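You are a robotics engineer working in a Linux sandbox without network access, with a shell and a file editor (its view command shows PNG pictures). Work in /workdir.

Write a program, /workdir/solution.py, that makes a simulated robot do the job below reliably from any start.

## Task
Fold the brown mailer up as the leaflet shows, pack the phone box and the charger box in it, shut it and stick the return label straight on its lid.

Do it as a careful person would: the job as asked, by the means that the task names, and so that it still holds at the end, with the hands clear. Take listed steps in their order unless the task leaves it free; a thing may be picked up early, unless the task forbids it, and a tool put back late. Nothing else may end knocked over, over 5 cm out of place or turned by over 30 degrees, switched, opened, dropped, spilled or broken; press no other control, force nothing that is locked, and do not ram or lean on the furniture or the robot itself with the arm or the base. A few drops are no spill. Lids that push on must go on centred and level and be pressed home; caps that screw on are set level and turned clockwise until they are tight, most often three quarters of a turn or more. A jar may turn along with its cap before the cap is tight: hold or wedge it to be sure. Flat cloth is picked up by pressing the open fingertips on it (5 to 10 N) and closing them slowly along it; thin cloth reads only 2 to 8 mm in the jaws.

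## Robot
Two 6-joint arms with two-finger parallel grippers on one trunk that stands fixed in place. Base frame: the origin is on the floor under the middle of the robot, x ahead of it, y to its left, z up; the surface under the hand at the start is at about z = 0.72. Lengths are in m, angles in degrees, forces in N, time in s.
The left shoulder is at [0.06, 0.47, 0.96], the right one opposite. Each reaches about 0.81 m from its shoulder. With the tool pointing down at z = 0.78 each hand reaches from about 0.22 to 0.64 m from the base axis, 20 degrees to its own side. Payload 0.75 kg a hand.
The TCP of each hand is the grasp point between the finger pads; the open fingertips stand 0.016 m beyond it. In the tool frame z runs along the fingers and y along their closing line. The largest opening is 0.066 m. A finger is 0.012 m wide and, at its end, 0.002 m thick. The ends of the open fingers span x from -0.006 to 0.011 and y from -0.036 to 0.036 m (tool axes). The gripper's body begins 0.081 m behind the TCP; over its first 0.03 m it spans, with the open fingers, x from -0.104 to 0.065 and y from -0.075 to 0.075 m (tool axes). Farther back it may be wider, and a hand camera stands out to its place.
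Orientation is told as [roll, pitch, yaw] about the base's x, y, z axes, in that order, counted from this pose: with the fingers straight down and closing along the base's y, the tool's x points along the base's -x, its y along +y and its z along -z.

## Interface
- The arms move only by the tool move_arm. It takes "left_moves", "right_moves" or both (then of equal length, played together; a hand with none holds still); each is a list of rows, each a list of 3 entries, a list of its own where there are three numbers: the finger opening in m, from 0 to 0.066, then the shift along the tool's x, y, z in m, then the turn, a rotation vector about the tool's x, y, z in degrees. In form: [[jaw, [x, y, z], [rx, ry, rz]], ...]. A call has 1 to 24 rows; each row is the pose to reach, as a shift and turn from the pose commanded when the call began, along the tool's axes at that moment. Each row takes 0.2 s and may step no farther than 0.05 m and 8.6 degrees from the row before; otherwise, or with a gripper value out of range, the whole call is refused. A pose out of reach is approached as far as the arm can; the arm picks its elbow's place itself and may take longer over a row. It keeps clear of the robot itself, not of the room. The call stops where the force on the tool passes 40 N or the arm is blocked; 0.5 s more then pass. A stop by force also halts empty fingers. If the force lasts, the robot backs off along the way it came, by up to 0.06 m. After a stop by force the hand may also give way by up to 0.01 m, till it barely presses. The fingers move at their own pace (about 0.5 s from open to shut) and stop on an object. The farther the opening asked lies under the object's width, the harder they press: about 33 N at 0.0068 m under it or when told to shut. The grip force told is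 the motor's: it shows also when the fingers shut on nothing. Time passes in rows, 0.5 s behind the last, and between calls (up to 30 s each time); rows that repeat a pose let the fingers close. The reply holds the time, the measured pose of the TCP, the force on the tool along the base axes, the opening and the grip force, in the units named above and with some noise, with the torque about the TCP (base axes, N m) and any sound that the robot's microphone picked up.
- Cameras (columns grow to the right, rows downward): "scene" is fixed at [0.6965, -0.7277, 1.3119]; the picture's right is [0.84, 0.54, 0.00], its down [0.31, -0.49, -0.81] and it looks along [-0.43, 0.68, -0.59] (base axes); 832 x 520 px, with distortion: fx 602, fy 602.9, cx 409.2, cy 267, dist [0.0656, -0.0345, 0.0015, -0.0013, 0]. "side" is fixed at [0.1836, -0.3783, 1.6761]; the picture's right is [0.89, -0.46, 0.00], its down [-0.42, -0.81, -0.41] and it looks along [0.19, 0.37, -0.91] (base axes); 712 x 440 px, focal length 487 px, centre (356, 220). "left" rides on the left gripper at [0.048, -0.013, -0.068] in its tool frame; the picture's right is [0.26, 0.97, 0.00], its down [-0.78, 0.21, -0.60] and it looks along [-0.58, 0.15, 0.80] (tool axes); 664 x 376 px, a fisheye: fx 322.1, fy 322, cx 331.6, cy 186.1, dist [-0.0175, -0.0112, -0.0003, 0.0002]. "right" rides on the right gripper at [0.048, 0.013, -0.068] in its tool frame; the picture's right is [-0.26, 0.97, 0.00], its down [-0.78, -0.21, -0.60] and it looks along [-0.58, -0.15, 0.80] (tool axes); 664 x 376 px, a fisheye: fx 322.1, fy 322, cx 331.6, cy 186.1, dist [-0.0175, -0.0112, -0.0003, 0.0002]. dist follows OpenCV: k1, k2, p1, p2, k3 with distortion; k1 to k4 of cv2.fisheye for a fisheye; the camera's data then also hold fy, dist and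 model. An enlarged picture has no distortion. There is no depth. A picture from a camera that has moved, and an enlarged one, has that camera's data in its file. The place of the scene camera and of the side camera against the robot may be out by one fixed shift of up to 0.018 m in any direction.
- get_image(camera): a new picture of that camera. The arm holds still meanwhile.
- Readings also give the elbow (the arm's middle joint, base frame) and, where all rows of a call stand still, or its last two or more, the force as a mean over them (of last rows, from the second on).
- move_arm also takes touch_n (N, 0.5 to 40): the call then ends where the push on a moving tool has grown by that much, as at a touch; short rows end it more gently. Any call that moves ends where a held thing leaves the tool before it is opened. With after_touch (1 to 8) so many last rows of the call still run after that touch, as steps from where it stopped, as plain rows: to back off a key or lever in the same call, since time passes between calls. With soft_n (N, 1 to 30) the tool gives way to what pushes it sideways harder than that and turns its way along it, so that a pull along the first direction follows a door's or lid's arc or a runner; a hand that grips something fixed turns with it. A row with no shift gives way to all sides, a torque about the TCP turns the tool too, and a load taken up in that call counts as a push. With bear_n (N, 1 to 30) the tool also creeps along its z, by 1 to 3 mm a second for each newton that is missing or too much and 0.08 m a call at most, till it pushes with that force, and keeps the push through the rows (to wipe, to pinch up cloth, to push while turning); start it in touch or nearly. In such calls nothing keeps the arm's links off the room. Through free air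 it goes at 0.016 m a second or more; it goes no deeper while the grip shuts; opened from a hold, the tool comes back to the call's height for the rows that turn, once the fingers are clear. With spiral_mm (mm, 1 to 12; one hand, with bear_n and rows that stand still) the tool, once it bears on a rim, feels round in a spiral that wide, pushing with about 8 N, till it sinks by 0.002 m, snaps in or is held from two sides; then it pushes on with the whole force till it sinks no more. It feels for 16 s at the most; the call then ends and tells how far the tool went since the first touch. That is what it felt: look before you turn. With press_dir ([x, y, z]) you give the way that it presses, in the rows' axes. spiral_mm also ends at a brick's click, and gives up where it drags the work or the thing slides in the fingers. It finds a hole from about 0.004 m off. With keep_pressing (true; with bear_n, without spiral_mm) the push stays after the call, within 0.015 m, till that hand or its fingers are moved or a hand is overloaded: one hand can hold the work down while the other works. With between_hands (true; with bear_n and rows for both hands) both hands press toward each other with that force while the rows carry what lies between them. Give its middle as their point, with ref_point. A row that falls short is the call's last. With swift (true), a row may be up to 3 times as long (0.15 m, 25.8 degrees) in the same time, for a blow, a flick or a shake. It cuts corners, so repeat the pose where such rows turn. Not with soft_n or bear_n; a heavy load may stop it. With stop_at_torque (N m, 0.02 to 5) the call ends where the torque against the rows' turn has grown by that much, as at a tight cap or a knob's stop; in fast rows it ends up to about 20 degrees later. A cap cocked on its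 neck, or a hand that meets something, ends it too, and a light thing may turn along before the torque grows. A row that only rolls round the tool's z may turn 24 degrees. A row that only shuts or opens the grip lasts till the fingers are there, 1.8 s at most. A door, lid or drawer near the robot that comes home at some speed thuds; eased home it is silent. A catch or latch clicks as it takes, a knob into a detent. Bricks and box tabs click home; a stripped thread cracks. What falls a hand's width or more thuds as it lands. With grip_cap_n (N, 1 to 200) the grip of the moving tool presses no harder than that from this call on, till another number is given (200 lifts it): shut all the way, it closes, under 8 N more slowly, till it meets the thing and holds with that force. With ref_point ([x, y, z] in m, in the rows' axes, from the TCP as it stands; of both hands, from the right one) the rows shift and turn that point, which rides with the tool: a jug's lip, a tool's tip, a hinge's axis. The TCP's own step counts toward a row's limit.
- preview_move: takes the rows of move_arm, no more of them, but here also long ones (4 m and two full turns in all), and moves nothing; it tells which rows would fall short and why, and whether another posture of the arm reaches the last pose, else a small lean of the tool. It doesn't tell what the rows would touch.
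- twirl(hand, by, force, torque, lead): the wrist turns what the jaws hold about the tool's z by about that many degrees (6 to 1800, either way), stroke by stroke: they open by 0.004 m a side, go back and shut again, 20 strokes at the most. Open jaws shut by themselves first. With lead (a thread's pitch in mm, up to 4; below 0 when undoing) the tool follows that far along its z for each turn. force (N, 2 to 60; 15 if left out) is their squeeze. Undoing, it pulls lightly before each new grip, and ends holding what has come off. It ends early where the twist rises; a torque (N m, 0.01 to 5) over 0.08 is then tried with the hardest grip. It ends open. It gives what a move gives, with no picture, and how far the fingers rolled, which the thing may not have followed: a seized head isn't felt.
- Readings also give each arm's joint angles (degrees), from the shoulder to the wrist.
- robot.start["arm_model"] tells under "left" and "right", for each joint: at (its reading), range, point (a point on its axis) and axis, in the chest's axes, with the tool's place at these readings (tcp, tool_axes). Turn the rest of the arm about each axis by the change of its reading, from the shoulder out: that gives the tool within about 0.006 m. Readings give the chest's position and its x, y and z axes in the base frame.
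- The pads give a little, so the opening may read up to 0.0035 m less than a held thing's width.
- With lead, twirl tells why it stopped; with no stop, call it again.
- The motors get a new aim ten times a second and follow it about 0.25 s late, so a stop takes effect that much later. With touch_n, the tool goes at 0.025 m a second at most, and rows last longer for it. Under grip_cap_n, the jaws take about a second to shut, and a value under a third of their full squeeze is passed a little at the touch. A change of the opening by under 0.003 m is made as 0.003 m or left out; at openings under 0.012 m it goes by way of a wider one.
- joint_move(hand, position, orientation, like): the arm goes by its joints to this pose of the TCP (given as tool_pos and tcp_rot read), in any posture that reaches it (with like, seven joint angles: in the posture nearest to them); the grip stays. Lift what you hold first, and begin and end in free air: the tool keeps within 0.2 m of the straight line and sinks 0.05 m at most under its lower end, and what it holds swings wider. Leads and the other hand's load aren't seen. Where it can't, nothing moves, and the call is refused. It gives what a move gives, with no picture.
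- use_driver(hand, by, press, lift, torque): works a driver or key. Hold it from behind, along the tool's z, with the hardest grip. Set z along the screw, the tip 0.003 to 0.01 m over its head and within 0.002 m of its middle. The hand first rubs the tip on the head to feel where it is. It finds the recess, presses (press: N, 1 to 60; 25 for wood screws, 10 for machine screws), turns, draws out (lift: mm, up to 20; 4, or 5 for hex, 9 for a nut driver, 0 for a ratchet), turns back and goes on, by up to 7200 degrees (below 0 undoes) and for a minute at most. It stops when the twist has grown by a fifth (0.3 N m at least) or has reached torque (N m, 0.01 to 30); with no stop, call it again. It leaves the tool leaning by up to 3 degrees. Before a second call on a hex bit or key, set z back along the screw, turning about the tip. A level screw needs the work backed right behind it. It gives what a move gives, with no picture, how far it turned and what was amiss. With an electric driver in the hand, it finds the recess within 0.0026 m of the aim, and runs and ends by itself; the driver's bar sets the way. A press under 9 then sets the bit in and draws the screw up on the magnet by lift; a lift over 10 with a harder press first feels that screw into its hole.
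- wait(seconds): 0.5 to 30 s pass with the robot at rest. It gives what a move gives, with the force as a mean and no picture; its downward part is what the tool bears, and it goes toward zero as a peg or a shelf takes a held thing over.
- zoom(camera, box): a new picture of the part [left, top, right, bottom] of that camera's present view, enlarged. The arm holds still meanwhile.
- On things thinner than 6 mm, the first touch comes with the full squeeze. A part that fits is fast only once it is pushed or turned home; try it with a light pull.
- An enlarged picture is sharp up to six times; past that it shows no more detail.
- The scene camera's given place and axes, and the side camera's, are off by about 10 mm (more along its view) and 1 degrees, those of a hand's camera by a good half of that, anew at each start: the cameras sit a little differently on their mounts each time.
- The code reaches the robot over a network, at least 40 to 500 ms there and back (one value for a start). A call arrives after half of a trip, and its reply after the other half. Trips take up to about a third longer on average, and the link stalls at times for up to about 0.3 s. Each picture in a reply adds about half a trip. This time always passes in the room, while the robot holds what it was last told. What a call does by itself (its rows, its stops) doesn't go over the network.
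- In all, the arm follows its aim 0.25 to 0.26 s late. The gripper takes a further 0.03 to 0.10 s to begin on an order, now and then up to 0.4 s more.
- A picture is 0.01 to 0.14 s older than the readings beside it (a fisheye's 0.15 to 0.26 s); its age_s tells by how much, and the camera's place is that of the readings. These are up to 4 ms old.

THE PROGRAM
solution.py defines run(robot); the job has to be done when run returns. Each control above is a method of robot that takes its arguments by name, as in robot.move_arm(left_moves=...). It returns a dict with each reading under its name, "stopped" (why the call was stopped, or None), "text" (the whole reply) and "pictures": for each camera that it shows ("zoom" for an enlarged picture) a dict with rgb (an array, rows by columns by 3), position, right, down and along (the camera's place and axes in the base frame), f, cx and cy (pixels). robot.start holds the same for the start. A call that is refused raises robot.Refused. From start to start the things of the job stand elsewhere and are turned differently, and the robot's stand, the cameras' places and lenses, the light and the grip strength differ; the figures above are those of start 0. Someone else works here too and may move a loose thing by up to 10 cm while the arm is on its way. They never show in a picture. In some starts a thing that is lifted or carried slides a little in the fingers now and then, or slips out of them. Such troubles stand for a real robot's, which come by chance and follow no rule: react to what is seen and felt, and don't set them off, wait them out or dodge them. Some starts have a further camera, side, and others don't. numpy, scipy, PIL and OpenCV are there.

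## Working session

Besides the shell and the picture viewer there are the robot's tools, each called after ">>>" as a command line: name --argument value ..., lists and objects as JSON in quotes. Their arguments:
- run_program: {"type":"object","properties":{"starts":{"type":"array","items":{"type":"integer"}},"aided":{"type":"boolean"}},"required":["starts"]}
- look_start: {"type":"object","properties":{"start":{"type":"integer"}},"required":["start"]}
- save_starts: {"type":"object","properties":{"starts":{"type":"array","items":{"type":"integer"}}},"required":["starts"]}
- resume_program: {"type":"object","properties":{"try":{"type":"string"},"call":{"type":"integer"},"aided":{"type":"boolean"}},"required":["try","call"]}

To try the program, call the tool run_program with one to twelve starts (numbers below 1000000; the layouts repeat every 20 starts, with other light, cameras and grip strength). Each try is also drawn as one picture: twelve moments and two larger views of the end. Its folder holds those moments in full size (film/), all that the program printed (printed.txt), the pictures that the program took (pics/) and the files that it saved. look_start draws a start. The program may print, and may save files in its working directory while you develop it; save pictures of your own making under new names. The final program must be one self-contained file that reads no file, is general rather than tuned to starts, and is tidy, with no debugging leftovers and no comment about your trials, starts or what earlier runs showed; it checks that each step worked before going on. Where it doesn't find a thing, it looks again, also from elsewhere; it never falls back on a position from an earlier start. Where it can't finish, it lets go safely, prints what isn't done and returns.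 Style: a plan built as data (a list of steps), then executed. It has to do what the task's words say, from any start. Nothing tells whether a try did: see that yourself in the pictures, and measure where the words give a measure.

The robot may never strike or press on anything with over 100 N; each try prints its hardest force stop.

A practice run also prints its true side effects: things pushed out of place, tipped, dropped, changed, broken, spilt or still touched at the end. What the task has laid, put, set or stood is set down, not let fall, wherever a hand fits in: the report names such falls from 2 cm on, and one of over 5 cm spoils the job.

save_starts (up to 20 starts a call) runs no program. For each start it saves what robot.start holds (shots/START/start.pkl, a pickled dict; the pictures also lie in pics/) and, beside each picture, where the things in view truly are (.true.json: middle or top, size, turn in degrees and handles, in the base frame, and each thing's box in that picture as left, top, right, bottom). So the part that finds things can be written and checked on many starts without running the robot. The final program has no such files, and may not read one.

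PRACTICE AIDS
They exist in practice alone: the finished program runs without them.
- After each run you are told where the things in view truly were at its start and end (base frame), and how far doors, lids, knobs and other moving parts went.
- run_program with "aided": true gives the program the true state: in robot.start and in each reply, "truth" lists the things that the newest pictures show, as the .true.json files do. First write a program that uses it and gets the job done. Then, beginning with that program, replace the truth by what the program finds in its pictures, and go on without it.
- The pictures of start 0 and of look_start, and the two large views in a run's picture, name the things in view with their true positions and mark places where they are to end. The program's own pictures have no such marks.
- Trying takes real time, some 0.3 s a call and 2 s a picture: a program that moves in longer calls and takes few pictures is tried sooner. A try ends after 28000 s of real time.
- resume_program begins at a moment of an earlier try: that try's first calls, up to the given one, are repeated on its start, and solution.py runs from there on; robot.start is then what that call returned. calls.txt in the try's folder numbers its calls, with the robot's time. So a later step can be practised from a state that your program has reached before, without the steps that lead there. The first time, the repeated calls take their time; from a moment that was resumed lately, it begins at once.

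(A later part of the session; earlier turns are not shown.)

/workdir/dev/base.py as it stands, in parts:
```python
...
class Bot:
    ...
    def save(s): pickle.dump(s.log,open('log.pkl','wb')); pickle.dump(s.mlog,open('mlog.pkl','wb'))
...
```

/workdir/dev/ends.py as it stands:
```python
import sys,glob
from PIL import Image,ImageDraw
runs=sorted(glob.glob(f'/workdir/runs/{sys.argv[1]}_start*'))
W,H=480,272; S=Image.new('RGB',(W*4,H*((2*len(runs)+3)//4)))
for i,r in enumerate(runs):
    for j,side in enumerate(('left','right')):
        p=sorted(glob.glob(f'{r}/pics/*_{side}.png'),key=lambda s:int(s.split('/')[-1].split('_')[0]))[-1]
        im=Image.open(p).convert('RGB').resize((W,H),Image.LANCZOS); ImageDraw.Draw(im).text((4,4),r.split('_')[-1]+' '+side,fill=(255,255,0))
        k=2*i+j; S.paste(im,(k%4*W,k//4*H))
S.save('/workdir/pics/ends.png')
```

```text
truly, at the end (base frame, m): brown mailer middle [0.395, -0.001, 0.721], turned -79.0 degrees; phone box middle [0.404, 0.001, 0.732], turned 101.0 degrees; brown mailer inside top [0.399, 0.0, 0.723], turned -79.0 degrees; charger box middle [0.397, 0.0, 0.75], turned 102.0 degrees; return label middle [0.4, -0.02, 0.78], turned -78.0 degrees; label feeder middle [0.481, -0.281, 0.757], turned -64.0 degrees; brown mailer left wall top middle [0.377, 0.093, 0.781], turned to 87.4 degrees (shut 90.0, open 0.0); brown mailer right wall top middle [0.413, -0.094, 0.78], turned to 93.5 degrees (shut 90.0, open 0.0); brown mailer left outer wall middle [0.377, 0.096, 0.751], turned to 89.5 degrees (shut 90.0, open 0.0); brown mailer right outer wall middle [0.413, -0.097, 0.751], turned to 89.5 degrees (shut 90.0, open 0.0); brown mailer left lid wing middle [0.379, 0.085, 0.757], turned to 88.9 degrees (shut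 90.0, open 0.0); brown mailer left inner wall middle [0.378, 0.089, 0.752], turned to 92.0 degrees (shut 90.0, open 0.0); brown mailer right lid wing middle [0.412, -0.086, 0.756], turned to 88.9 degrees (shut 90.0, open 0.0); brown mailer left back ear middle [0.408, 0.099, 0.749], turned to 89.5 degrees (shut 90.0, open 0.0); brown mailer right inner wall middle [0.412, -0.09, 0.751], turned to 85.8 degrees (shut 90.0, open 0.0); brown mailer left front ear middle [0.346, 0.087, 0.75], turned to 89.5 degrees (shut 90.0, open 0.0)
truly, parts that move: brown mailer right inner wall turns from 90 (shut) to 0 (open) degrees: 0 at the start, 0 to 113.3 on the way, 85.8 at the end; brown mailer right back ear turns from 90 (shut) to 0 (open) degrees: 0 at the start, -13.8 to 158.5 on the way, 89.5 at the end; brown mailer right wall top turns from 90 (shut) to 0 (open) degrees: 0 at the start, -0.7 to 97.6 on the way, 93.5 at the end; brown mailer right outer wall turns from 90 (shut) to 0 (open) degrees: -0 at the start, -1.9 to 90.3 on the way, 89.5 at the end; brown mailer right lid wing turns from 90 (shut) to 0 (open) degrees: 0 at the start, -0.3 to 95.4 on the way, 88.9 at the end; brown mailer right front ear turns from 90 (shut) to 0 (open) degrees: -0 at the start, -24.5 to 163 on the way, 89.5 at the end; brown mailer left back ear turns from 90 (shut) to 0 (open) degrees: 0 at the start, -24.7 to 155.4 on the way, 89.5 at the end; brown mailer left lid wing turns from 90 (shut) to 0 (open) degrees: 0 at the start, -0.6 to 94.9 on the way, 88.9 at the end
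The mailer is folded, packed, shut and labelled.

start 510: the program ran to its end; ended at 1614 s after 1005 calls; force stops 0; side effects: none; picture: runs/135_start510/film.png
truly, at the start (base frame, m): brown mailer middle [0.289, 0.063, 0.721], turned -117.0 degrees; phone box middle [0.588, 0.257, 0.729], turned 97.0 degrees; brown mailer inside top [0.293, 0.062, 0.723], turned -117.0 degrees; charger box middle [0.586, 0.107, 0.729], turned 72.0 degrees; return label middle [0.439, -0.277, 0.795], turned -108.0 degrees; brown mailer left inner wall middle [0.376, 0.236, 0.721], turned to 0.0 degrees (shut 90.0, open 0.0); brown mailer left wall top middle [0.361, 0.207, 0.721], turned to 0.0 degrees (shut 90.0, open 0.0); brown mailer left outer wall middle [0.347, 0.178, 0.721], turned to -0.0 degrees (shut 90.0, open 0.0); brown mailer left back ear middle [0.419, 0.133, 0.721], turned to 0.0 degrees (shut 90.0, open 0.0); brown mailer right back ear middle [0.311, -0.082, 0.721], turned to 0.0 degrees (shut 90.0, open 0.0); brown mailer right lid wing middle [0.393, -0.111, 0.721], turned to 0.0 degrees (shut 90.0, open 0.0); brown mailer left front ear middle [0.267, 0.209, 0.721], turned to -0.0 degrees (shut 90.0, open 0.0); brown mailer right outer wall middle [0.232, -0.051, 0.721], turned to -0.0 degrees (shut 90.0, open 0.0); brown mailer right wall top middle [0.217, -0.08, 0.721], turned to 0.0 degrees (shut 90.0, open 0.0); brown mailer left lid wing middle [0.491, 0.084, 0.721], turned to 0.0 degrees (shut 90.0, open 0.0); brown mailer right inner wall middle [0.202, -0.109, 0.721], turned to 0.0 degrees (shut 90.0, open 0.0)
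truly, at the end (base frame, m): brown mailer middle [0.412, -0.004, 0.721], turned -88.0 degrees; phone box middle [0.422, -0.003, 0.732], turned 90.0 degrees; charger box middle [0.41, -0.002, 0.75], turned 91.0 degrees; return label middle [0.416, -0.024, 0.781], turned -88.0 degrees; label feeder middle [0.48, -0.29, 0.757], turned -108.0 degrees; brown mailer left wall top middle [0.41, 0.091, 0.781], turned to 88.1 degrees (shut 90.0, open 0.0); brown mailer right wall top middle [0.415, -0.099, 0.781], turned to 88.8 degrees (shut 90.0, open 0.0); brown mailer left outer wall middle [0.409, 0.095, 0.751], turned to 89.5 degrees (shut 90.0, open 0.0); brown mailer right outer wall middle [0.415, -0.102, 0.751], turned to 89.5 degrees (shut 90.0, open 0.0); brown mailer left lid wing middle [0.411, 0.083, 0.757], turned to 88.9 degrees (shut 90.0, open 0.0); brown mailer left inner wall middle [0.41, 0.087, 0.752], turned to 91.2 degrees (shut 90.0, open 0.0); brown mailer right lid wing middle [0.415, -0.091, 0.756], turned to 88.9 degrees (shut 90.0, open 0.0); brown mailer right inner wall middle [0.415, -0.095, 0.752], turned to 90.6 degrees (shut 90.0, open 0.0); brown mailer left back ear middle [0.441, 0.092, 0.749], turned to 90.0 degrees (shut 90.0, open 0.0); brown mailer left front ear middle [0.378, 0.09, 0.75], turned to 89.5 degrees (shut 90.0, open 0.0); brown mailer right back ear middle [0.446, -0.098, 0.749], turned to 89.5 degrees (shut 90.0, open 0.0)
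truly, parts that move: brown mailer left inner wall turns from 90 (shut) to 0 (open) degrees: 0 at the start, 0 to 110.8 on the way, 91.2 at the end; brown mailer left wall top turns from 90 (shut) to 0 (open) degrees: 0 at the start, -0.5 to 97.2 on the way, 88.1 at the end; brown mailer left outer wall turns from 90 (shut) to 0 (open) degrees: -0 at the start, -0.2 to 90.9 on the way, 89.5 at the end; brown mailer left back ear turns from 90 (shut) to 0 (open) degrees: 0 at the start, -28.4 to 172 on the way, 90 at the end; brown mailer right back ear turns from 90 (shut) to 0 (open) degrees: 0 at the start, -22.4 to 160.9 on the way, 89.5 at the end; brown mailer right lid wing turns from 90 (shut) to 0 (open) degrees: 0 at the start, -0.5 to 94.7 on the way, 88.9 at the end; brown mailer left front ear turns from 90 (shut) to 0 (open) degrees: -0 at the start, -25.9 to 165.5 on the way, 89.5 at the end; brown mailer right outer wall turns from 90 (shut) to 0 (open) degrees: -0 at the start, -3.7 to 90.4 on the way, 89.5 at the end
The mailer is folded, packed, shut and labelled.

start 513: the program ran to its end; ended at 1611 s after 949 calls; force stops 0; side effects: none; picture: runs/135_start513/film.png
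truly, at the start (base frame, m): brown mailer middle [0.252, 0.106, 0.721], turned -96.0 degrees; phone box middle [0.562, 0.277, 0.729], turned 36.0 degrees; brown mailer inside top [0.256, 0.106, 0.723], turned -96.0 degrees; charger box middle [0.413, 0.336, 0.729], turned -155.0 degrees; return label middle [0.358, -0.243, 0.795], turned -94.0 degrees; brown mailer left inner wall middle [0.27, 0.299, 0.721], turned to 0.0 degrees (shut 90.0, open 0.0); brown mailer left back ear middle [0.347, 0.218, 0.721], turned to 0.0 degrees (shut 90.0, open 0.0); brown mailer left wall top middle [0.267, 0.266, 0.721], turned to 0.0 degrees (shut 90.0, open 0.0); brown mailer left lid wing middle [0.432, 0.198, 0.721], turned to 0.0 degrees (shut 90.0, open 0.0); brown mailer right wall top middle [0.236, -0.054, 0.721], turned to 0.0 degrees (shut 90.0, open 0.0); brown mailer right outer wall middle [0.239, -0.021, 0.721], turned to -0.0 degrees (shut 90.0, open 0.0); brown mailer right back ear middle [0.324, -0.021, 0.721], turned to 0.0 degrees (shut 90.0, open 0.0); brown mailer right inner wall middle [0.233, -0.086, 0.721], turned to 0.0 degrees (shut 90.0, open 0.0); brown mailer left outer wall middle [0.264, 0.234, 0.721], turned to -0.0 degrees (shut 90.0, open 0.0); brown mailer right front ear middle [0.156, -0.005, 0.721], turned to -0.0 degrees (shut 90.0, open 0.0); brown mailer right lid wing middle [0.412, -0.018, 0.721], turned to 0.0 degrees (shut 90.0, open 0.0)
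truly, at the end (base frame, m): brown mailer middle [0.361, 0.095, 0.721], turned -90.0 degrees; phone box middle [0.372, 0.096, 0.732], turned -90.0 degrees; brown mailer inside top [0.365, 0.095, 0.723], turned -90.0 degrees; charger box middle [0.362, 0.098, 0.75], turned 90.0 degrees; return label middle [0.362, 0.074, 0.78], turned -89.0 degrees; label feeder middle [0.401, -0.245, 0.757], turned -94.0 degrees; brown mailer left wall top middle [0.361, 0.19, 0.781], turned to 89.6 degrees (shut 90.0, open 0.0); brown mailer right wall top middle [0.362, 0.0, 0.78], turned to 93.1 degrees (shut 90.0, open 0.0); brown mailer left outer wall middle [0.361, 0.193, 0.751], turned to 89.5 degrees (shut 90.0, open 0.0); brown mailer right outer wall middle [0.362, -0.004, 0.751], turned to 89.5 degrees (shut 90.0, open 0.0); brown mailer left lid wing middle [0.362, 0.182, 0.757], turned to 88.9 degrees (shut 90.0, open 0.0); brown mailer right lid wing middle [0.362, 0.008, 0.756], turned to 88.9 degrees (shut 90.0, open 0.0); brown mailer left inner wall middle [0.361, 0.186, 0.752], turned to 89.7 degrees (shut 90.0, open 0.0); brown mailer right inner wall middle [0.362, 0.004, 0.751], turned to 86.2 degrees (shut 90.0, open 0.0); brown mailer left front ear middle [0.329, 0.19, 0.75], turned to 89.5 degrees (shut 90.0, open 0.0); brown mailer left back ear middle [0.392, 0.19, 0.749], turned to 89.9 degrees (shut 90.0, open 0.0)
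truly, parts that move: brown mailer left inner wall turns from 90 (shut) to 0 (open) degrees: 0 at the start, 0 to 110.5 on the way, 89.7 at the end; brown mailer left back ear turns from 90 (shut) to 0 (open) degrees: 0 at the start, -27.9 to 172 on the way, 89.9 at the end; brown mailer left wall top turns from 90 (shut) to 0 (open) degrees: 0 at the start, -0.4 to 97.5 on the way, 89.6 at the end; brown mailer left lid wing turns from 90 (shut) to 0 (open) degrees: 0 at the start, -1.1 to 96 on the way, 88.9 at the end; brown mailer right wall top turns from 90 (shut) to 0 (open) degrees: 0 at the start, -0.1 to 97.2 on the way, 93.1 at the end; brown mailer right outer wall turns from 90 (shut) to 0 (open) degrees: -0 at the start, -3.2 to 90.4 on the way, 89.5 at the end; brown mailer right back ear turns from 90 (shut) to 0 (open) degrees: 0 at the start, -22 to 153 on the way, 89.5 at the end; brown mailer right inner wall turns from 90 (shut) to 0 (open) degrees: 0 at the start, 0 to 107.4 on the way, 86.2 at the end
The mailer is folded, packed, shut and labelled.

start 523: the program ran to its end; ended at 1604 s after 991 calls; force stops 1, the hardest at 40 N; side effects: none; picture: runs/135_start523/film.png
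truly, at the start (base frame, m): brown mailer middle [0.291, 0.025, 0.721], turned -67.0 degrees; phone box middle [0.612, 0.268, 0.729], turned 71.0 degrees; brown mailer inside top [0.295, 0.027, 0.723], turned -67.0 degrees; charger box middle [0.291, 0.282, 0.729], turned -110.0 degrees; return label middle [0.422, -0.241, 0.795], turned -73.0 degrees; brown mailer right outer wall middle [0.341, -0.092, 0.721], turned to -0.0 degrees (shut 90.0, open 0.0); brown mailer right back ear middle [0.416, -0.052, 0.721], turned to 0.0 degrees (shut 90.0, open 0.0); brown mailer right wall top middle [0.354, -0.123, 0.721], turned to 0.0 degrees (shut 90.0, open 0.0); brown mailer right inner wall middle [0.367, -0.152, 0.721], turned to 0.0 degrees (shut 90.0, open 0.0); brown mailer right front ear middle [0.26, -0.118, 0.721], turned to -0.0 degrees (shut 90.0, open 0.0); brown mailer back wall middle [0.37, 0.059, 0.721], turned to -0.0 degrees (shut 90.0, open 0.0); brown mailer front wall middle [0.212, -0.008, 0.721], turned to 0.0 degrees (shut 90.0, open 0.0); brown mailer right lid wing middle [0.491, -0.007, 0.721], turned to 0.0 degrees (shut 90.0, open 0.0); label feeder middle [0.463, -0.228, 0.757], turned -73.0 degrees; brown mailer lid middle [0.448, 0.092, 0.721], turned to -0.0 degrees (shut 90.0, open 0.0); brown mailer left back ear middle [0.322, 0.169, 0.721], turned to 0.0 degrees (shut 90.0, open 0.0)
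truly, at the end (base frame, m): brown mailer middle [0.41, 0.002, 0.721], turned -91.0 degrees; phone box middle [0.421, 0.006, 0.732], turned 89.0 degrees; charger box middle [0.413, 0.006, 0.75], turned -90.0 degrees; return label middle [0.412, -0.018, 0.78], turned -90.0 degrees; label feeder middle [0.463, -0.228, 0.757], turned -73.0 degrees; brown mailer left wall top middle [0.411, 0.098, 0.78], turned to 91.4 degrees (shut 90.0, open 0.0); brown mailer right wall top middle [0.409, -0.093, 0.78], turned to 93.5 degrees (shut 90.0, open 0.0); brown mailer left outer wall middle [0.411, 0.101, 0.751], turned to 89.5 degrees (shut 90.0, open 0.0); brown mailer right outer wall middle [0.409, -0.096, 0.751], turned to 89.5 degrees (shut 90.0, open 0.0); brown mailer left lid wing middle [0.412, 0.09, 0.757], turned to 88.9 degrees (shut 90.0, open 0.0); brown mailer left inner wall middle [0.411, 0.094, 0.751], turned to 87.9 degrees (shut 90.0, open 0.0); brown mailer left front ear middle [0.379, 0.098, 0.75], turned to 89.5 degrees (shut 90.0, open 0.0); brown mailer right lid wing middle [0.409, -0.085, 0.756], turned to 88.9 degrees (shut 90.0, open 0.0); brown mailer left back ear middle [0.442, 0.097, 0.749], turned to 89.5 degrees (shut 90.0, open 0.0); brown mailer right inner wall middle [0.409, -0.089, 0.751], turned to 85.8 degrees (shut 90.0, open 0.0); brown mailer right front ear middle [0.377, -0.092, 0.75], turned to 89.5 degrees (shut 90.0, open 0.0)
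truly, parts that move: brown mailer right outer wall turns from 90 (shut) to 0 (open) degrees: -0 at the start, -1.9 to 90.4 on the way, 89.5 at the end; brown mailer right back ear turns from 90 (shut) to 0 (open) degrees: 0 at the start, -12.4 to 160.5 on the way, 89.5 at the end; brown mailer right wall top turns from 90 (shut) to 0 (open) degrees: 0 at the start, -0.7 to 97.3 on the way, 93.5 at the end; brown mailer right inner wall turns from 90 (shut) to 0 (open) degrees: 0 at the start, -0.2 to 112.1 on the way, 85.8 at the end; brown mailer right front ear turns from 90 (shut) to 0 (open) degrees: -0 at the start, -22.4 to 166.1 on the way, 89.5 at the end; brown mailer back wall turns from 90 (shut) to 0 (open) degrees: -0 at the start, -0 to 92.4 on the way, 91.1 at the end; brown mailer front wall turns from 90 (shut) to 0 (open) degrees: 0 at the start, 0 to 144.5 on the way, 89.2 at the end; brown mailer right lid wing turns from 90 (shut) to 0 (open) degrees: 0 at the start, -0.9 to 94.9 on the way, 88.9 at the end
While trying to loosen the left side: stopped in row 9 (left hand): the force on the tool passed its limit at 40 N (the readings are from after the stop); the commanded pose is now the measured one
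The mailer is folded, packed, shut and labelled.

start 528: the program ran to its end; ended at 1608 s after 933 calls; force stops 0; side effects: none; picture: runs/135_start528/film.png
truly, at the start (base frame, m): brown mailer middle [0.291, 0.025, 0.721], turned -82.0 degrees; phone box middle [0.619, 0.235, 0.729], turned 107.0 degrees; brown mailer inside top [0.295, 0.025, 0.723], turned -82.0 degrees; charger box middle [0.382, 0.28, 0.729], turned -125.0 degrees; return label middle [0.442, -0.299, 0.795], turned -64.0 degrees; brown mailer right outer wall middle [0.309, -0.102, 0.721], turned to -0.0 degrees (shut 90.0, open 0.0); brown mailer right wall top middle [0.313, -0.134, 0.721], turned to 0.0 degrees (shut 90.0, open 0.0); brown mailer right back ear middle [0.391, -0.082, 0.721], turned to 0.0 degrees (shut 90.0, open 0.0); brown mailer right inner wall middle [0.318, -0.166, 0.721], turned to 0.0 degrees (shut 90.0, open 0.0); brown mailer right front ear middle [0.224, -0.105, 0.721], turned to -0.0 degrees (shut 90.0, open 0.0); brown mailer back wall middle [0.376, 0.037, 0.721], turned to -0.0 degrees (shut 90.0, open 0.0); brown mailer right lid wing middle [0.476, -0.059, 0.721], turned to 0.0 degrees (shut 90.0, open 0.0); brown mailer front wall middle [0.206, 0.013, 0.721], turned to -0.0 degrees (shut 90.0, open 0.0); brown mailer lid middle [0.46, 0.049, 0.721], turned to -0.0 degrees (shut 90.0, open 0.0); brown mailer left outer wall middle [0.273, 0.152, 0.721], turned to -0.0 degrees (shut 90.0, open 0.0); brown mailer left back ear middle [0.358, 0.155, 0.721], turned to 0.0 degrees (shut 90.0, open 0.0)
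truly, at the end (base frame, m): brown mailer middle [0.401, 0.003, 0.721], turned -89.0 degrees; phone box middle [0.41, 0.004, 0.732], turned 91.0 degrees; brown mailer inside top [0.405, 0.003, 0.723], turned -89.0 degrees; charger box middle [0.401, 0.006, 0.75], turned 91.0 degrees; return label middle [0.401, -0.019, 0.78], turned -90.0 degrees; label feeder middle [0.481, -0.281, 0.757], turned -65.0 degrees; brown mailer right wall top middle [0.402, -0.092, 0.78], turned to 94.8 degrees (shut 90.0, open 0.0); brown mailer left wall top middle [0.399, 0.098, 0.781], turned to 87.4 degrees (shut 90.0, open 0.0); brown mailer right outer wall middle [0.402, -0.096, 0.751], turned to 89.6 degrees (shut 90.0, open 0.0); brown mailer left outer wall middle [0.399, 0.101, 0.751], turned to 89.5 degrees (shut 90.0, open 0.0); brown mailer right lid wing middle [0.403, -0.085, 0.757], turned to 88.1 degrees (shut 90.0, open 0.0); brown mailer right front ear middle [0.37, -0.093, 0.75], turned to 89.5 degrees (shut 90.0, open 0.0); brown mailer right inner wall middle [0.402, -0.089, 0.751], turned to 85.2 degrees (shut 90.0, open 0.0); brown mailer right back ear middle [0.433, -0.092, 0.749], turned to 89.5 degrees (shut 90.0, open 0.0); brown mailer left lid wing middle [0.4, 0.09, 0.757], turned to 88.9 degrees (shut 90.0, open 0.0); brown mailer left inner wall middle [0.399, 0.094, 0.752], turned to 91.9 degrees (shut 90.0, open 0.0)
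truly, parts that move: brown mailer right outer wall turns from 90 (shut) to 0 (open) degrees: -0 at the start, -1.7 to 90.4 on the way, 89.6 at the end; brown mailer right wall top turns from 90 (shut) to 0 (open) degrees: 0 at the start, -0.7 to 98.7 on the way, 94.8 at the end; brown mailer right back ear turns from 90 (shut) to 0 (open) degrees: 0 at the start, -11.8 to 140.7 on the way, 89.5 at the end; brown mailer right inner wall turns from 90 (shut) to 0 (open) degrees: 0 at the start, 0 to 114.1 on the way, 85.2 at the end; brown mailer right front ear turns from 90 (shut) to 0 (open) degrees: -0 at the start, -21.2 to 165.8 on the way, 89.5 at the end; brown mailer back wall turns from 90 (shut) to 0 (open) degrees: -0 at the start, -0.5 to 91.3 on the way, 91.2 at the end; brown mailer right lid wing turns from 90 (shut) to 0 (open) degrees: 0 at the start, -0.4 to 95 on the way, 88.1 at the end; brown mailer front wall turns from 90 (shut) to 0 (open) degrees: -0 at the start, -0 to 143.9 on the way, 89.2 at the end
The mailer is folded, packed, shut and labelled.

start 533: the program ran to its end; ended at 2014 s after 1084 calls; force stops 0; side effects: none; picture: runs/135_start533/film.png
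truly, at the start (base frame, m): brown mailer middle [0.252, 0.106, 0.721], turned -96.0 degrees; phone box middle [0.562, 0.277, 0.729], turned 36.0 degrees; brown mailer inside top [0.256, 0.106, 0.723], turned -96.0 degrees; charger box middle [0.413, 0.336, 0.729], turned -155.0 degrees; return label middle [0.358, -0.243, 0.795], turned -94.0 degrees; brown mailer right back ear middle [0.324, -0.021, 0.721], turned to 0.0 degrees (shut 90.0, open 0.0); brown mailer right lid wing middle [0.412, -0.018, 0.721], turned to 0.0 degrees (shut 90.0, open 0.0); brown mailer back wall middle [0.337, 0.098, 0.721], turned to -0.0 degrees (shut 90.0, open 0.0); brown mailer right outer wall middle [0.239, -0.021, 0.721], turned to -0.0 degrees (shut 90.0, open 0.0); brown mailer lid middle [0.421, 0.09, 0.721], turned to -0.0 degrees (shut 90.0, open 0.0); brown mailer right wall top middle [0.236, -0.054, 0.721], turned to 0.0 degrees (shut 90.0, open 0.0); brown mailer left inner wall middle [0.27, 0.299, 0.721], turned to 0.0 degrees (shut 90.0, open 0.0); brown mailer right inner wall middle [0.233, -0.086, 0.721], turned to 0.0 degrees (shut 90.0, open 0.0); brown mailer left wall top middle [0.267, 0.266, 0.721], turned to 0.0 degrees (shut 90.0, open 0.0); brown mailer left back ear middle [0.347, 0.218, 0.721], turned to 0.0 degrees (shut 90.0, open 0.0); brown mailer left outer wall middle [0.264, 0.234, 0.721], turned to -0.0 degrees (shut 90.0, open 0.0)
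truly, at the end (base frame, m): brown mailer middle [0.362, 0.094, 0.721], turned -90.0 degrees; phone box middle [0.372, 0.094, 0.732], turned -89.0 degrees; brown mailer inside top [0.366, 0.094, 0.723], turned -90.0 degrees; charger box middle [0.363, 0.094, 0.75], turned 90.0 degrees; return label middle [0.362, 0.074, 0.78], turned -89.0 degrees; label feeder middle [0.401, -0.245, 0.757], turned -94.0 degrees; brown mailer left wall top middle [0.361, 0.189, 0.781], turned to 90.0 degrees (shut 90.0, open 0.0); brown mailer right wall top middle [0.362, -0.001, 0.78], turned to 93.5 degrees (shut 90.0, open 0.0); brown mailer right outer wall middle [0.362, -0.005, 0.751], turned to 89.5 degrees (shut 90.0, open 0.0); brown mailer left outer wall middle [0.361, 0.193, 0.751], turned to 89.5 degrees (shut 90.0, open 0.0); brown mailer right lid wing middle [0.363, 0.007, 0.756], turned to 88.9 degrees (shut 90.0, open 0.0); brown mailer left lid wing middle [0.362, 0.181, 0.757], turned to 88.9 degrees (shut 90.0, open 0.0); brown mailer right inner wall middle [0.362, 0.003, 0.751], turned to 85.8 degrees (shut 90.0, open 0.0); brown mailer right front ear middle [0.33, -0.001, 0.75], turned to 89.5 degrees (shut 90.0, open 0.0); brown mailer left inner wall middle [0.361, 0.185, 0.752], turned to 89.3 degrees (shut 90.0, open 0.0); brown mailer left back ear middle [0.392, 0.189, 0.749], turned to 89.5 degrees (shut 90.0, open 0.0)
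truly, parts that move: brown mailer right back ear turns from 90 (shut) to 0 (open) degrees: 0 at the start, -22.7 to 155.4 on the way, 89.5 at the end; brown mailer right lid wing turns from 90 (shut) to 0 (open) degrees: 0 at the start, -0.1 to 96.1 on the way, 88.9 at the end; brown mailer back wall turns from 90 (shut) to 0 (open) degrees: -0 at the start, -0.1 to 91.8 on the way, 90.9 at the end; brown mailer right outer wall turns from 90 (shut) to 0 (open) degrees: -0 at the start, -3.6 to 90.4 on the way, 89.5 at the end; brown mailer lid turns from 90 (shut) to 0 (open) degrees: -0 at the start, -5.2 to 91.5 on the way, 91.5 at the end; brown mailer right wall top turns from 90 (shut) to 0 (open) degrees: 0 at the start, -0.3 to 98 on the way, 93.5 at the end; brown mailer left inner wall turns from 90 (shut) to 0 (open) degrees: 0 at the start, 0 to 109.4 on the way, 89.3 at the end; brown mailer right inner wall turns from 90 (shut) to 0 (open) degrees: 0 at the start, -0.1 to 108.6 on the way, 85.8 at the end
The mailer is folded, packed, shut and labelled.

start 537: the program ran to its end; ended at 1580 s after 992 calls; force stops 1, the hardest at 40 N; side effects: none; picture: runs/135_start537/film.png
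truly, at the start (base frame, m): brown mailer middle [0.313, -0.054, 0.721], turned -59.0 degrees; phone box middle [0.5, 0.194, 0.729], turned -15.0 degrees; brown mailer inside top [0.317, -0.052, 0.723], turned -59.0 degrees; charger box middle [0.374, 0.24, 0.729], turned 17.0 degrees; return label middle [0.381, -0.337, 0.795], turned -67.0 degrees; brown mailer right outer wall middle [0.379, -0.164, 0.722], turned to 0.0 degrees (shut 90.0, open 0.0); brown mailer right wall top middle [0.395, -0.192, 0.722], turned to -0.0 degrees (shut 90.0, open 0.0); brown mailer right inner wall middle [0.412, -0.22, 0.722], turned to -0.0 degrees (shut 90.0, open 0.0); brown mailer right back ear middle [0.447, -0.114, 0.722], turned to 0.0 degrees (shut 90.0, open 0.0); brown mailer right front ear middle [0.302, -0.2, 0.721], turned to -0.0 degrees (shut 90.0, open 0.0); label feeder middle [0.42, -0.32, 0.757], turned -67.0 degrees; brown mailer back wall middle [0.387, -0.01, 0.721], turned to -0.0 degrees (shut 90.0, open 0.0); brown mailer front wall middle [0.24, -0.097, 0.721], turned to -0.0 degrees (shut 90.0, open 0.0); brown mailer right lid wing middle [0.516, -0.06, 0.721], turned to 0.0 degrees (shut 90.0, open 0.0); brown mailer left back ear middle [0.325, 0.093, 0.722], turned to 0.0 degrees (shut 90.0, open 0.0); brown mailer lid middle [0.46, 0.033, 0.721], turned to -0.0 degrees (shut 90.0, open 0.0)
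truly, at the end (base frame, m): brown mailer middle [0.406, 0.003, 0.721], turned -83.0 degrees; phone box middle [0.415, 0.003, 0.732], turned -82.0 degrees; brown mailer inside top [0.41, 0.004, 0.723], turned -83.0 degrees; charger box middle [0.407, 0.005, 0.75], turned -83.0 degrees; return label middle [0.412, -0.021, 0.78], turned -83.0 degrees; label feeder middle [0.42, -0.321, 0.757], turned -67.0 degrees; brown mailer left wall top middle [0.395, 0.098, 0.781], turned to 90.4 degrees (shut 90.0, open 0.0); brown mailer right wall top middle [0.418, -0.091, 0.78], turned to 94.8 degrees (shut 90.0, open 0.0); brown mailer left outer wall middle [0.394, 0.101, 0.751], turned to 89.5 degrees (shut 90.0, open 0.0); brown mailer left lid wing middle [0.396, 0.09, 0.757], turned to 88.9 degrees (shut 90.0, open 0.0); brown mailer left inner wall middle [0.395, 0.094, 0.751], turned to 88.9 degrees (shut 90.0, open 0.0); brown mailer right outer wall middle [0.419, -0.094, 0.751], turned to 89.6 degrees (shut 90.0, open 0.0); brown mailer left back ear middle [0.426, 0.102, 0.749], turned to 89.5 degrees (shut 90.0, open 0.0); brown mailer left front ear middle [0.363, 0.094, 0.75], turned to 89.5 degrees (shut 90.0, open 0.0); brown mailer right lid wing middle [0.418, -0.084, 0.757], turned to 88.0 degrees (shut 90.0, open 0.0); brown mailer right inner wall middle [0.418, -0.088, 0.751], turned to 85.4 degrees (shut 90.0, open 0.0)
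truly, parts that move: brown mailer right outer wall turns from 90 (shut) to 0 (open) degrees: 0 at the start, -4.7 to 90.4 on the way, 89.6 at the end; brown mailer right wall top turns from 90 (shut) to 0 (open) degrees: -0 at the start, -1.7 to 97.5 on the way, 94.8 at the end; brown mailer right inner wall turns from 90 (shut) to 0 (open) degrees: -0 at the start, -1.4 to 110.4 on the way, 85.4 at the end; brown mailer right back ear turns from 90 (shut) to 0 (open) degrees: 0 at the start, -23.4 to 162.8 on the way, 89.5 at the end; brown mailer right front ear turns from 90 (shut) to 0 (open) degrees: -0 at the start, -31.1 to 167.2 on the way, 89.5 at the end; brown mailer back wall turns from 90 (shut) to 0 (open) degrees: -0 at the start, -0.3 to 146.1 on the way, 91 at the end; brown mailer front wall turns from 90 (shut) to 0 (open) degrees: -0 at the start, -0 to 147.8 on the way, 89.3 at the end; brown mailer right lid wing turns from 90 (shut) to 0 (open) degrees: 0 at the start, 0 to 96.8 on the way, 88 at the end
While trying to raise the front wall: stopped in row 4 (left hand): the force on the tool passed its limit at 40 N (the readings are from after the stop); the commanded pose is now the measured one
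The mailer is folded, packed, shut and labelled.
```

```bash
cd /workdir && md5sum solution.py dev/solution_134.py && python3 dev/ends.py 135 && ls -d */*135_start502* */*/*135_start502* 2>/dev/null; wc -l solution.py
```

```text
d3c7617e617072f76abe4d277ff7962d  solution.py
d3c7617e617072f76abe4d277ff7962d  dev/solution_134.py
runs/135_start502
2246 solution.py
```

View /workdir/pics/ends.png

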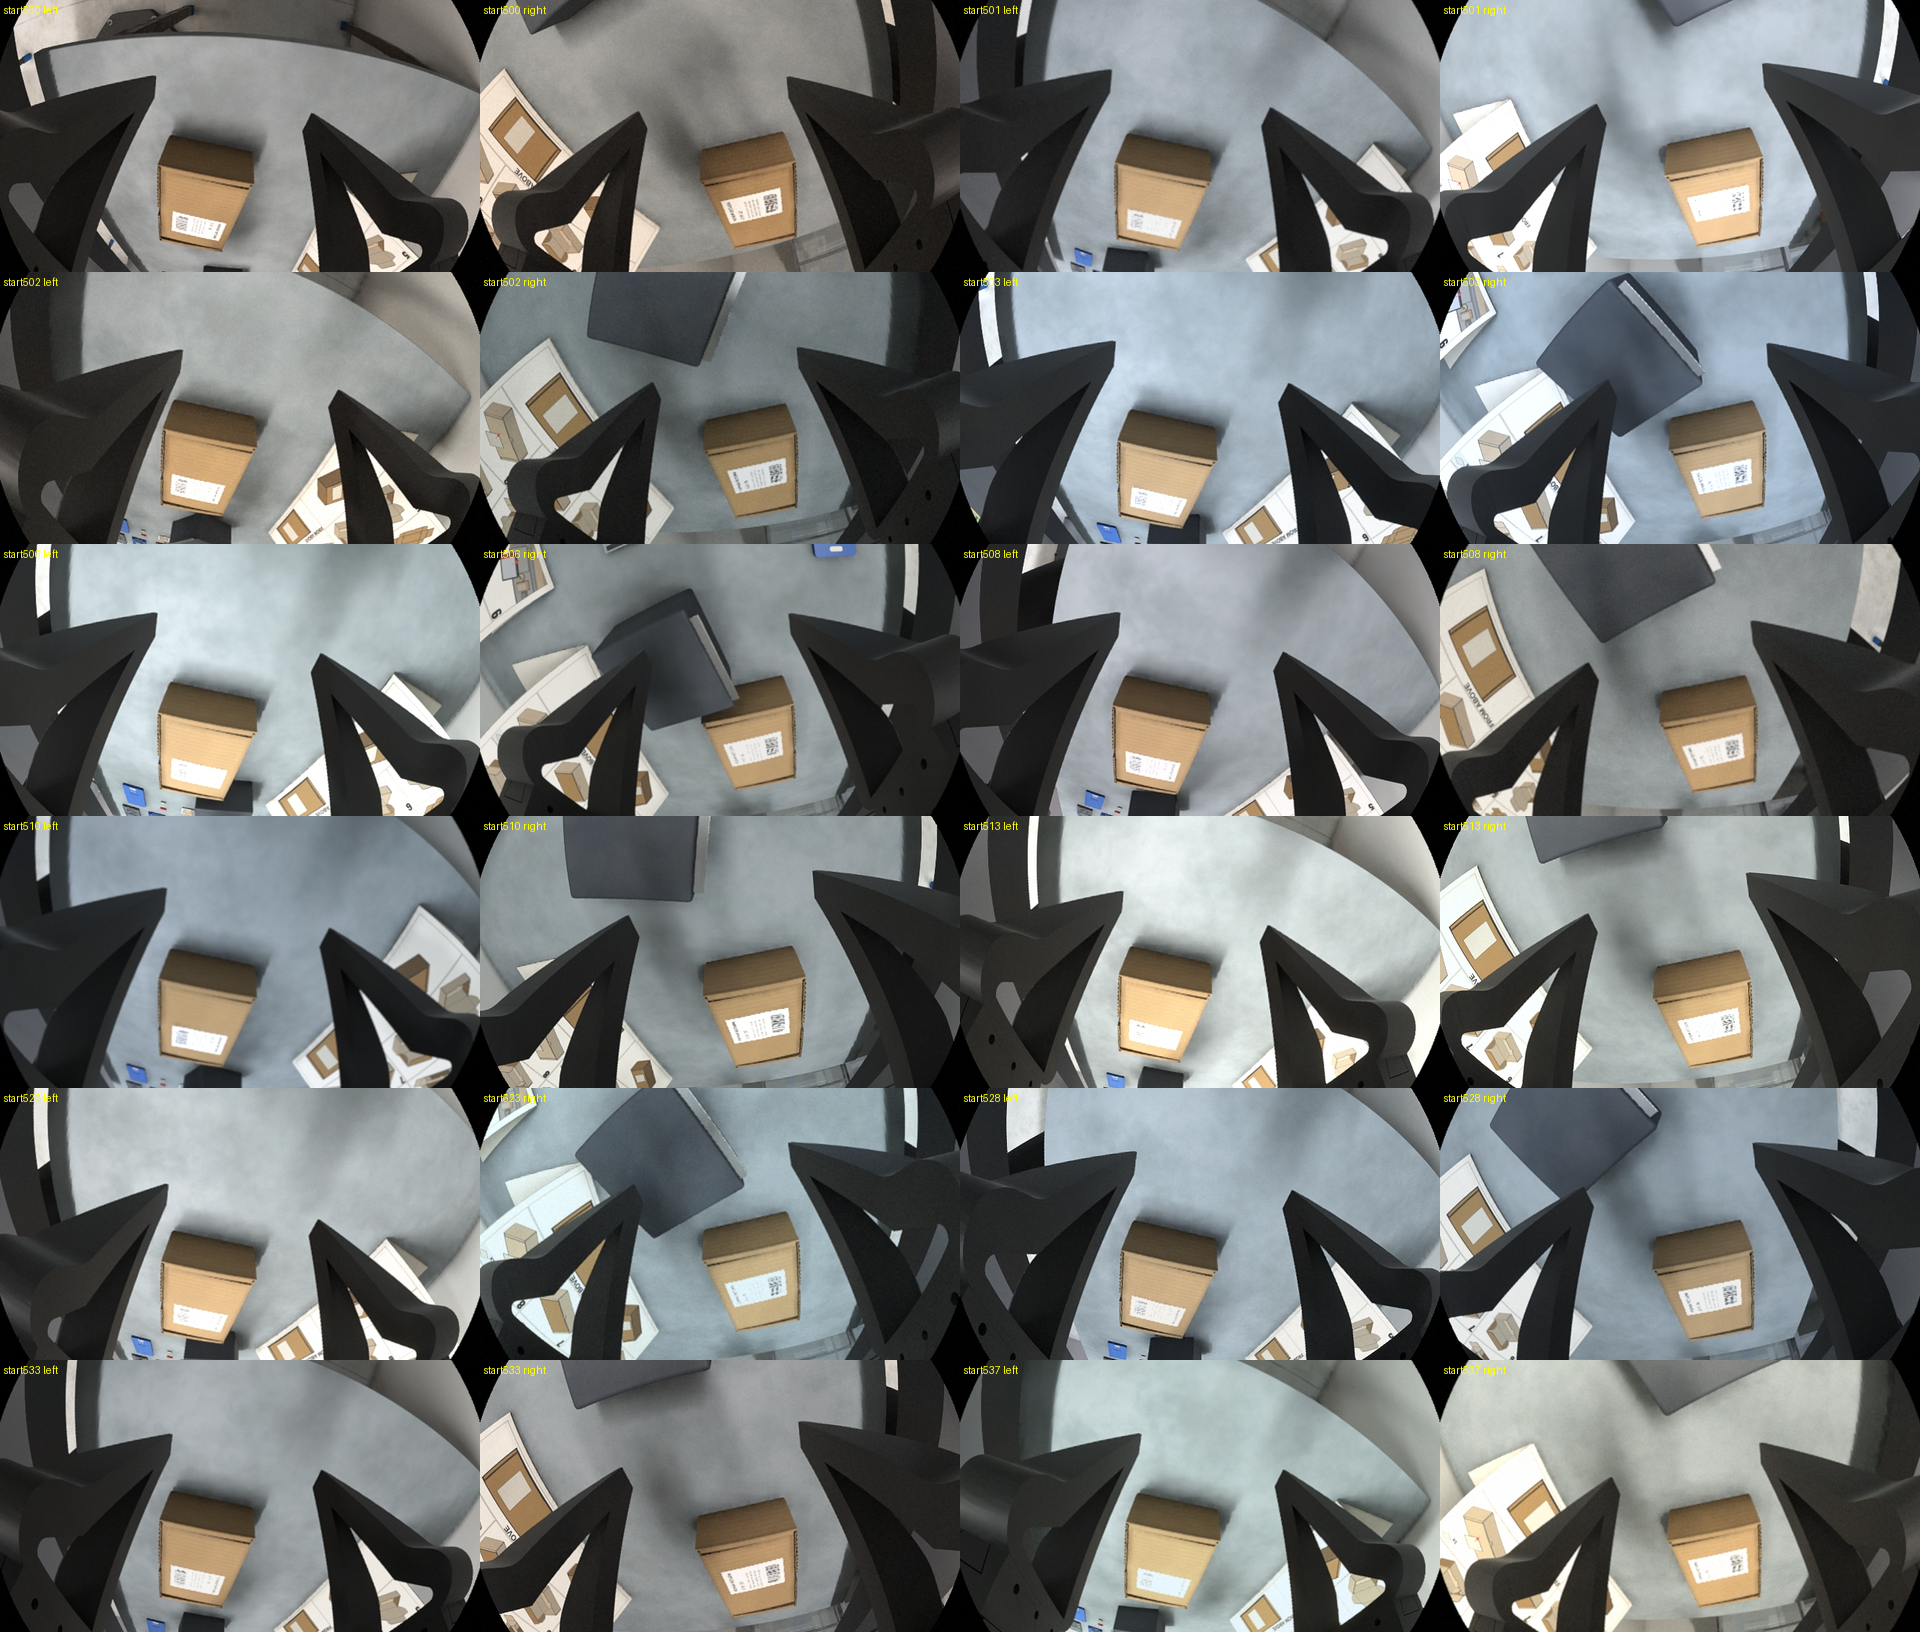

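```bash
cd /workdir/runs/135_start502 && ls; cat printed.txt | head -60; ls pics | grep png | tr '\n' ' '; ls film
```

```text
calls.txt
film
film.png
pics
printed.txt
solution.py
While trying to raise the back wall: the ear has not come up
The mailer is folded, packed, shut and labelled.
000_left.png 000_right.png 000_scene.png 000_side.png 006_left.png 007_right.png 010_left.png 014_left.png 017_left.png 021_left.png 025_left.png 028_left.png 032_left.png 036_left.png 041_right.png 044_right.png 048_right.png 051_right.png 055_right.png 058_right.png 062_right.png 066_right.png 072_left.png 073_right.png 078_right.png 1017_left.png 1043_left.png 1044_right.png 1063_left.png 1064_right.png 122_left.png 123_right.png 142_left.png 143_right.png 189_left.png 190_right.png 208_left.png 209_right.png 226_left.png 227_right.png 232_left.png 233_right.png 237_left.png 253_left.png 258_left.png 259_right.png 280_left.png 281_right.png 301_left.png 302_right.png 323_left.png 324_right.png 361_left.png 362_right.png 381_left.png 382_right.png 398_left.png 399_right.png 416_left.png 417_right.png 434_left.png 435_right.png 461_left.png 462_right.png 485_left.png 486_right.png 512_left.png 513_right.png 532_left.png 533_right.png 557_left.png 558_right.png 585_left.png 586_right.png 617_left.png 618_right.png 647_left.png 648_right.png 666_left.png 667_right.png 694_left.png 695_right.png 722_left.png 723_right.png 750_left.png 751_right.png 771_left.png 772_right.png 777_left.png 778_right.png 796_left.png 797_right.png 801_left.png 829_left.png 830_right.png 834_left.png 835_right.png 839_left.png 871_left.png 872_right.png 918_left.png 919_right.png 944_left.png 945_right.png 971_left.png 972_right.png 985_left.png 986_right.png 990_left.png 991_right.png 995_right.png 00_0s.png
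01_46s.png
02_87s.png
03_138s.png
04_246s.png
05_379s.png
06_550s.png
07_758s.png
08_943s.png
09_1169s.png
10_1366s.png
11_1600s.png
```

```bash
cd /workdir/runs/135_start502/pics && python3 -c "
from PIL import Image, ImageDraw
names=['771_left','772_right','796_left','797_right','801_left','829_left','830_right','834_left','835_right','839_left','871_left','872_right']
W,H=664,376
im=Image.new('RGB',(W*3,H*4))
for i,n in enumerate(names):
    a=Image.open(n+'.png').convert('RGB'); ImageDraw.Draw(a).text((5,5),n,fill=(255,255,0)); im.paste(a,((i%3)*W,(i//3)*H))
im.save('/workdir/pics/chk502.png')
"
```

```text
(no output)
```

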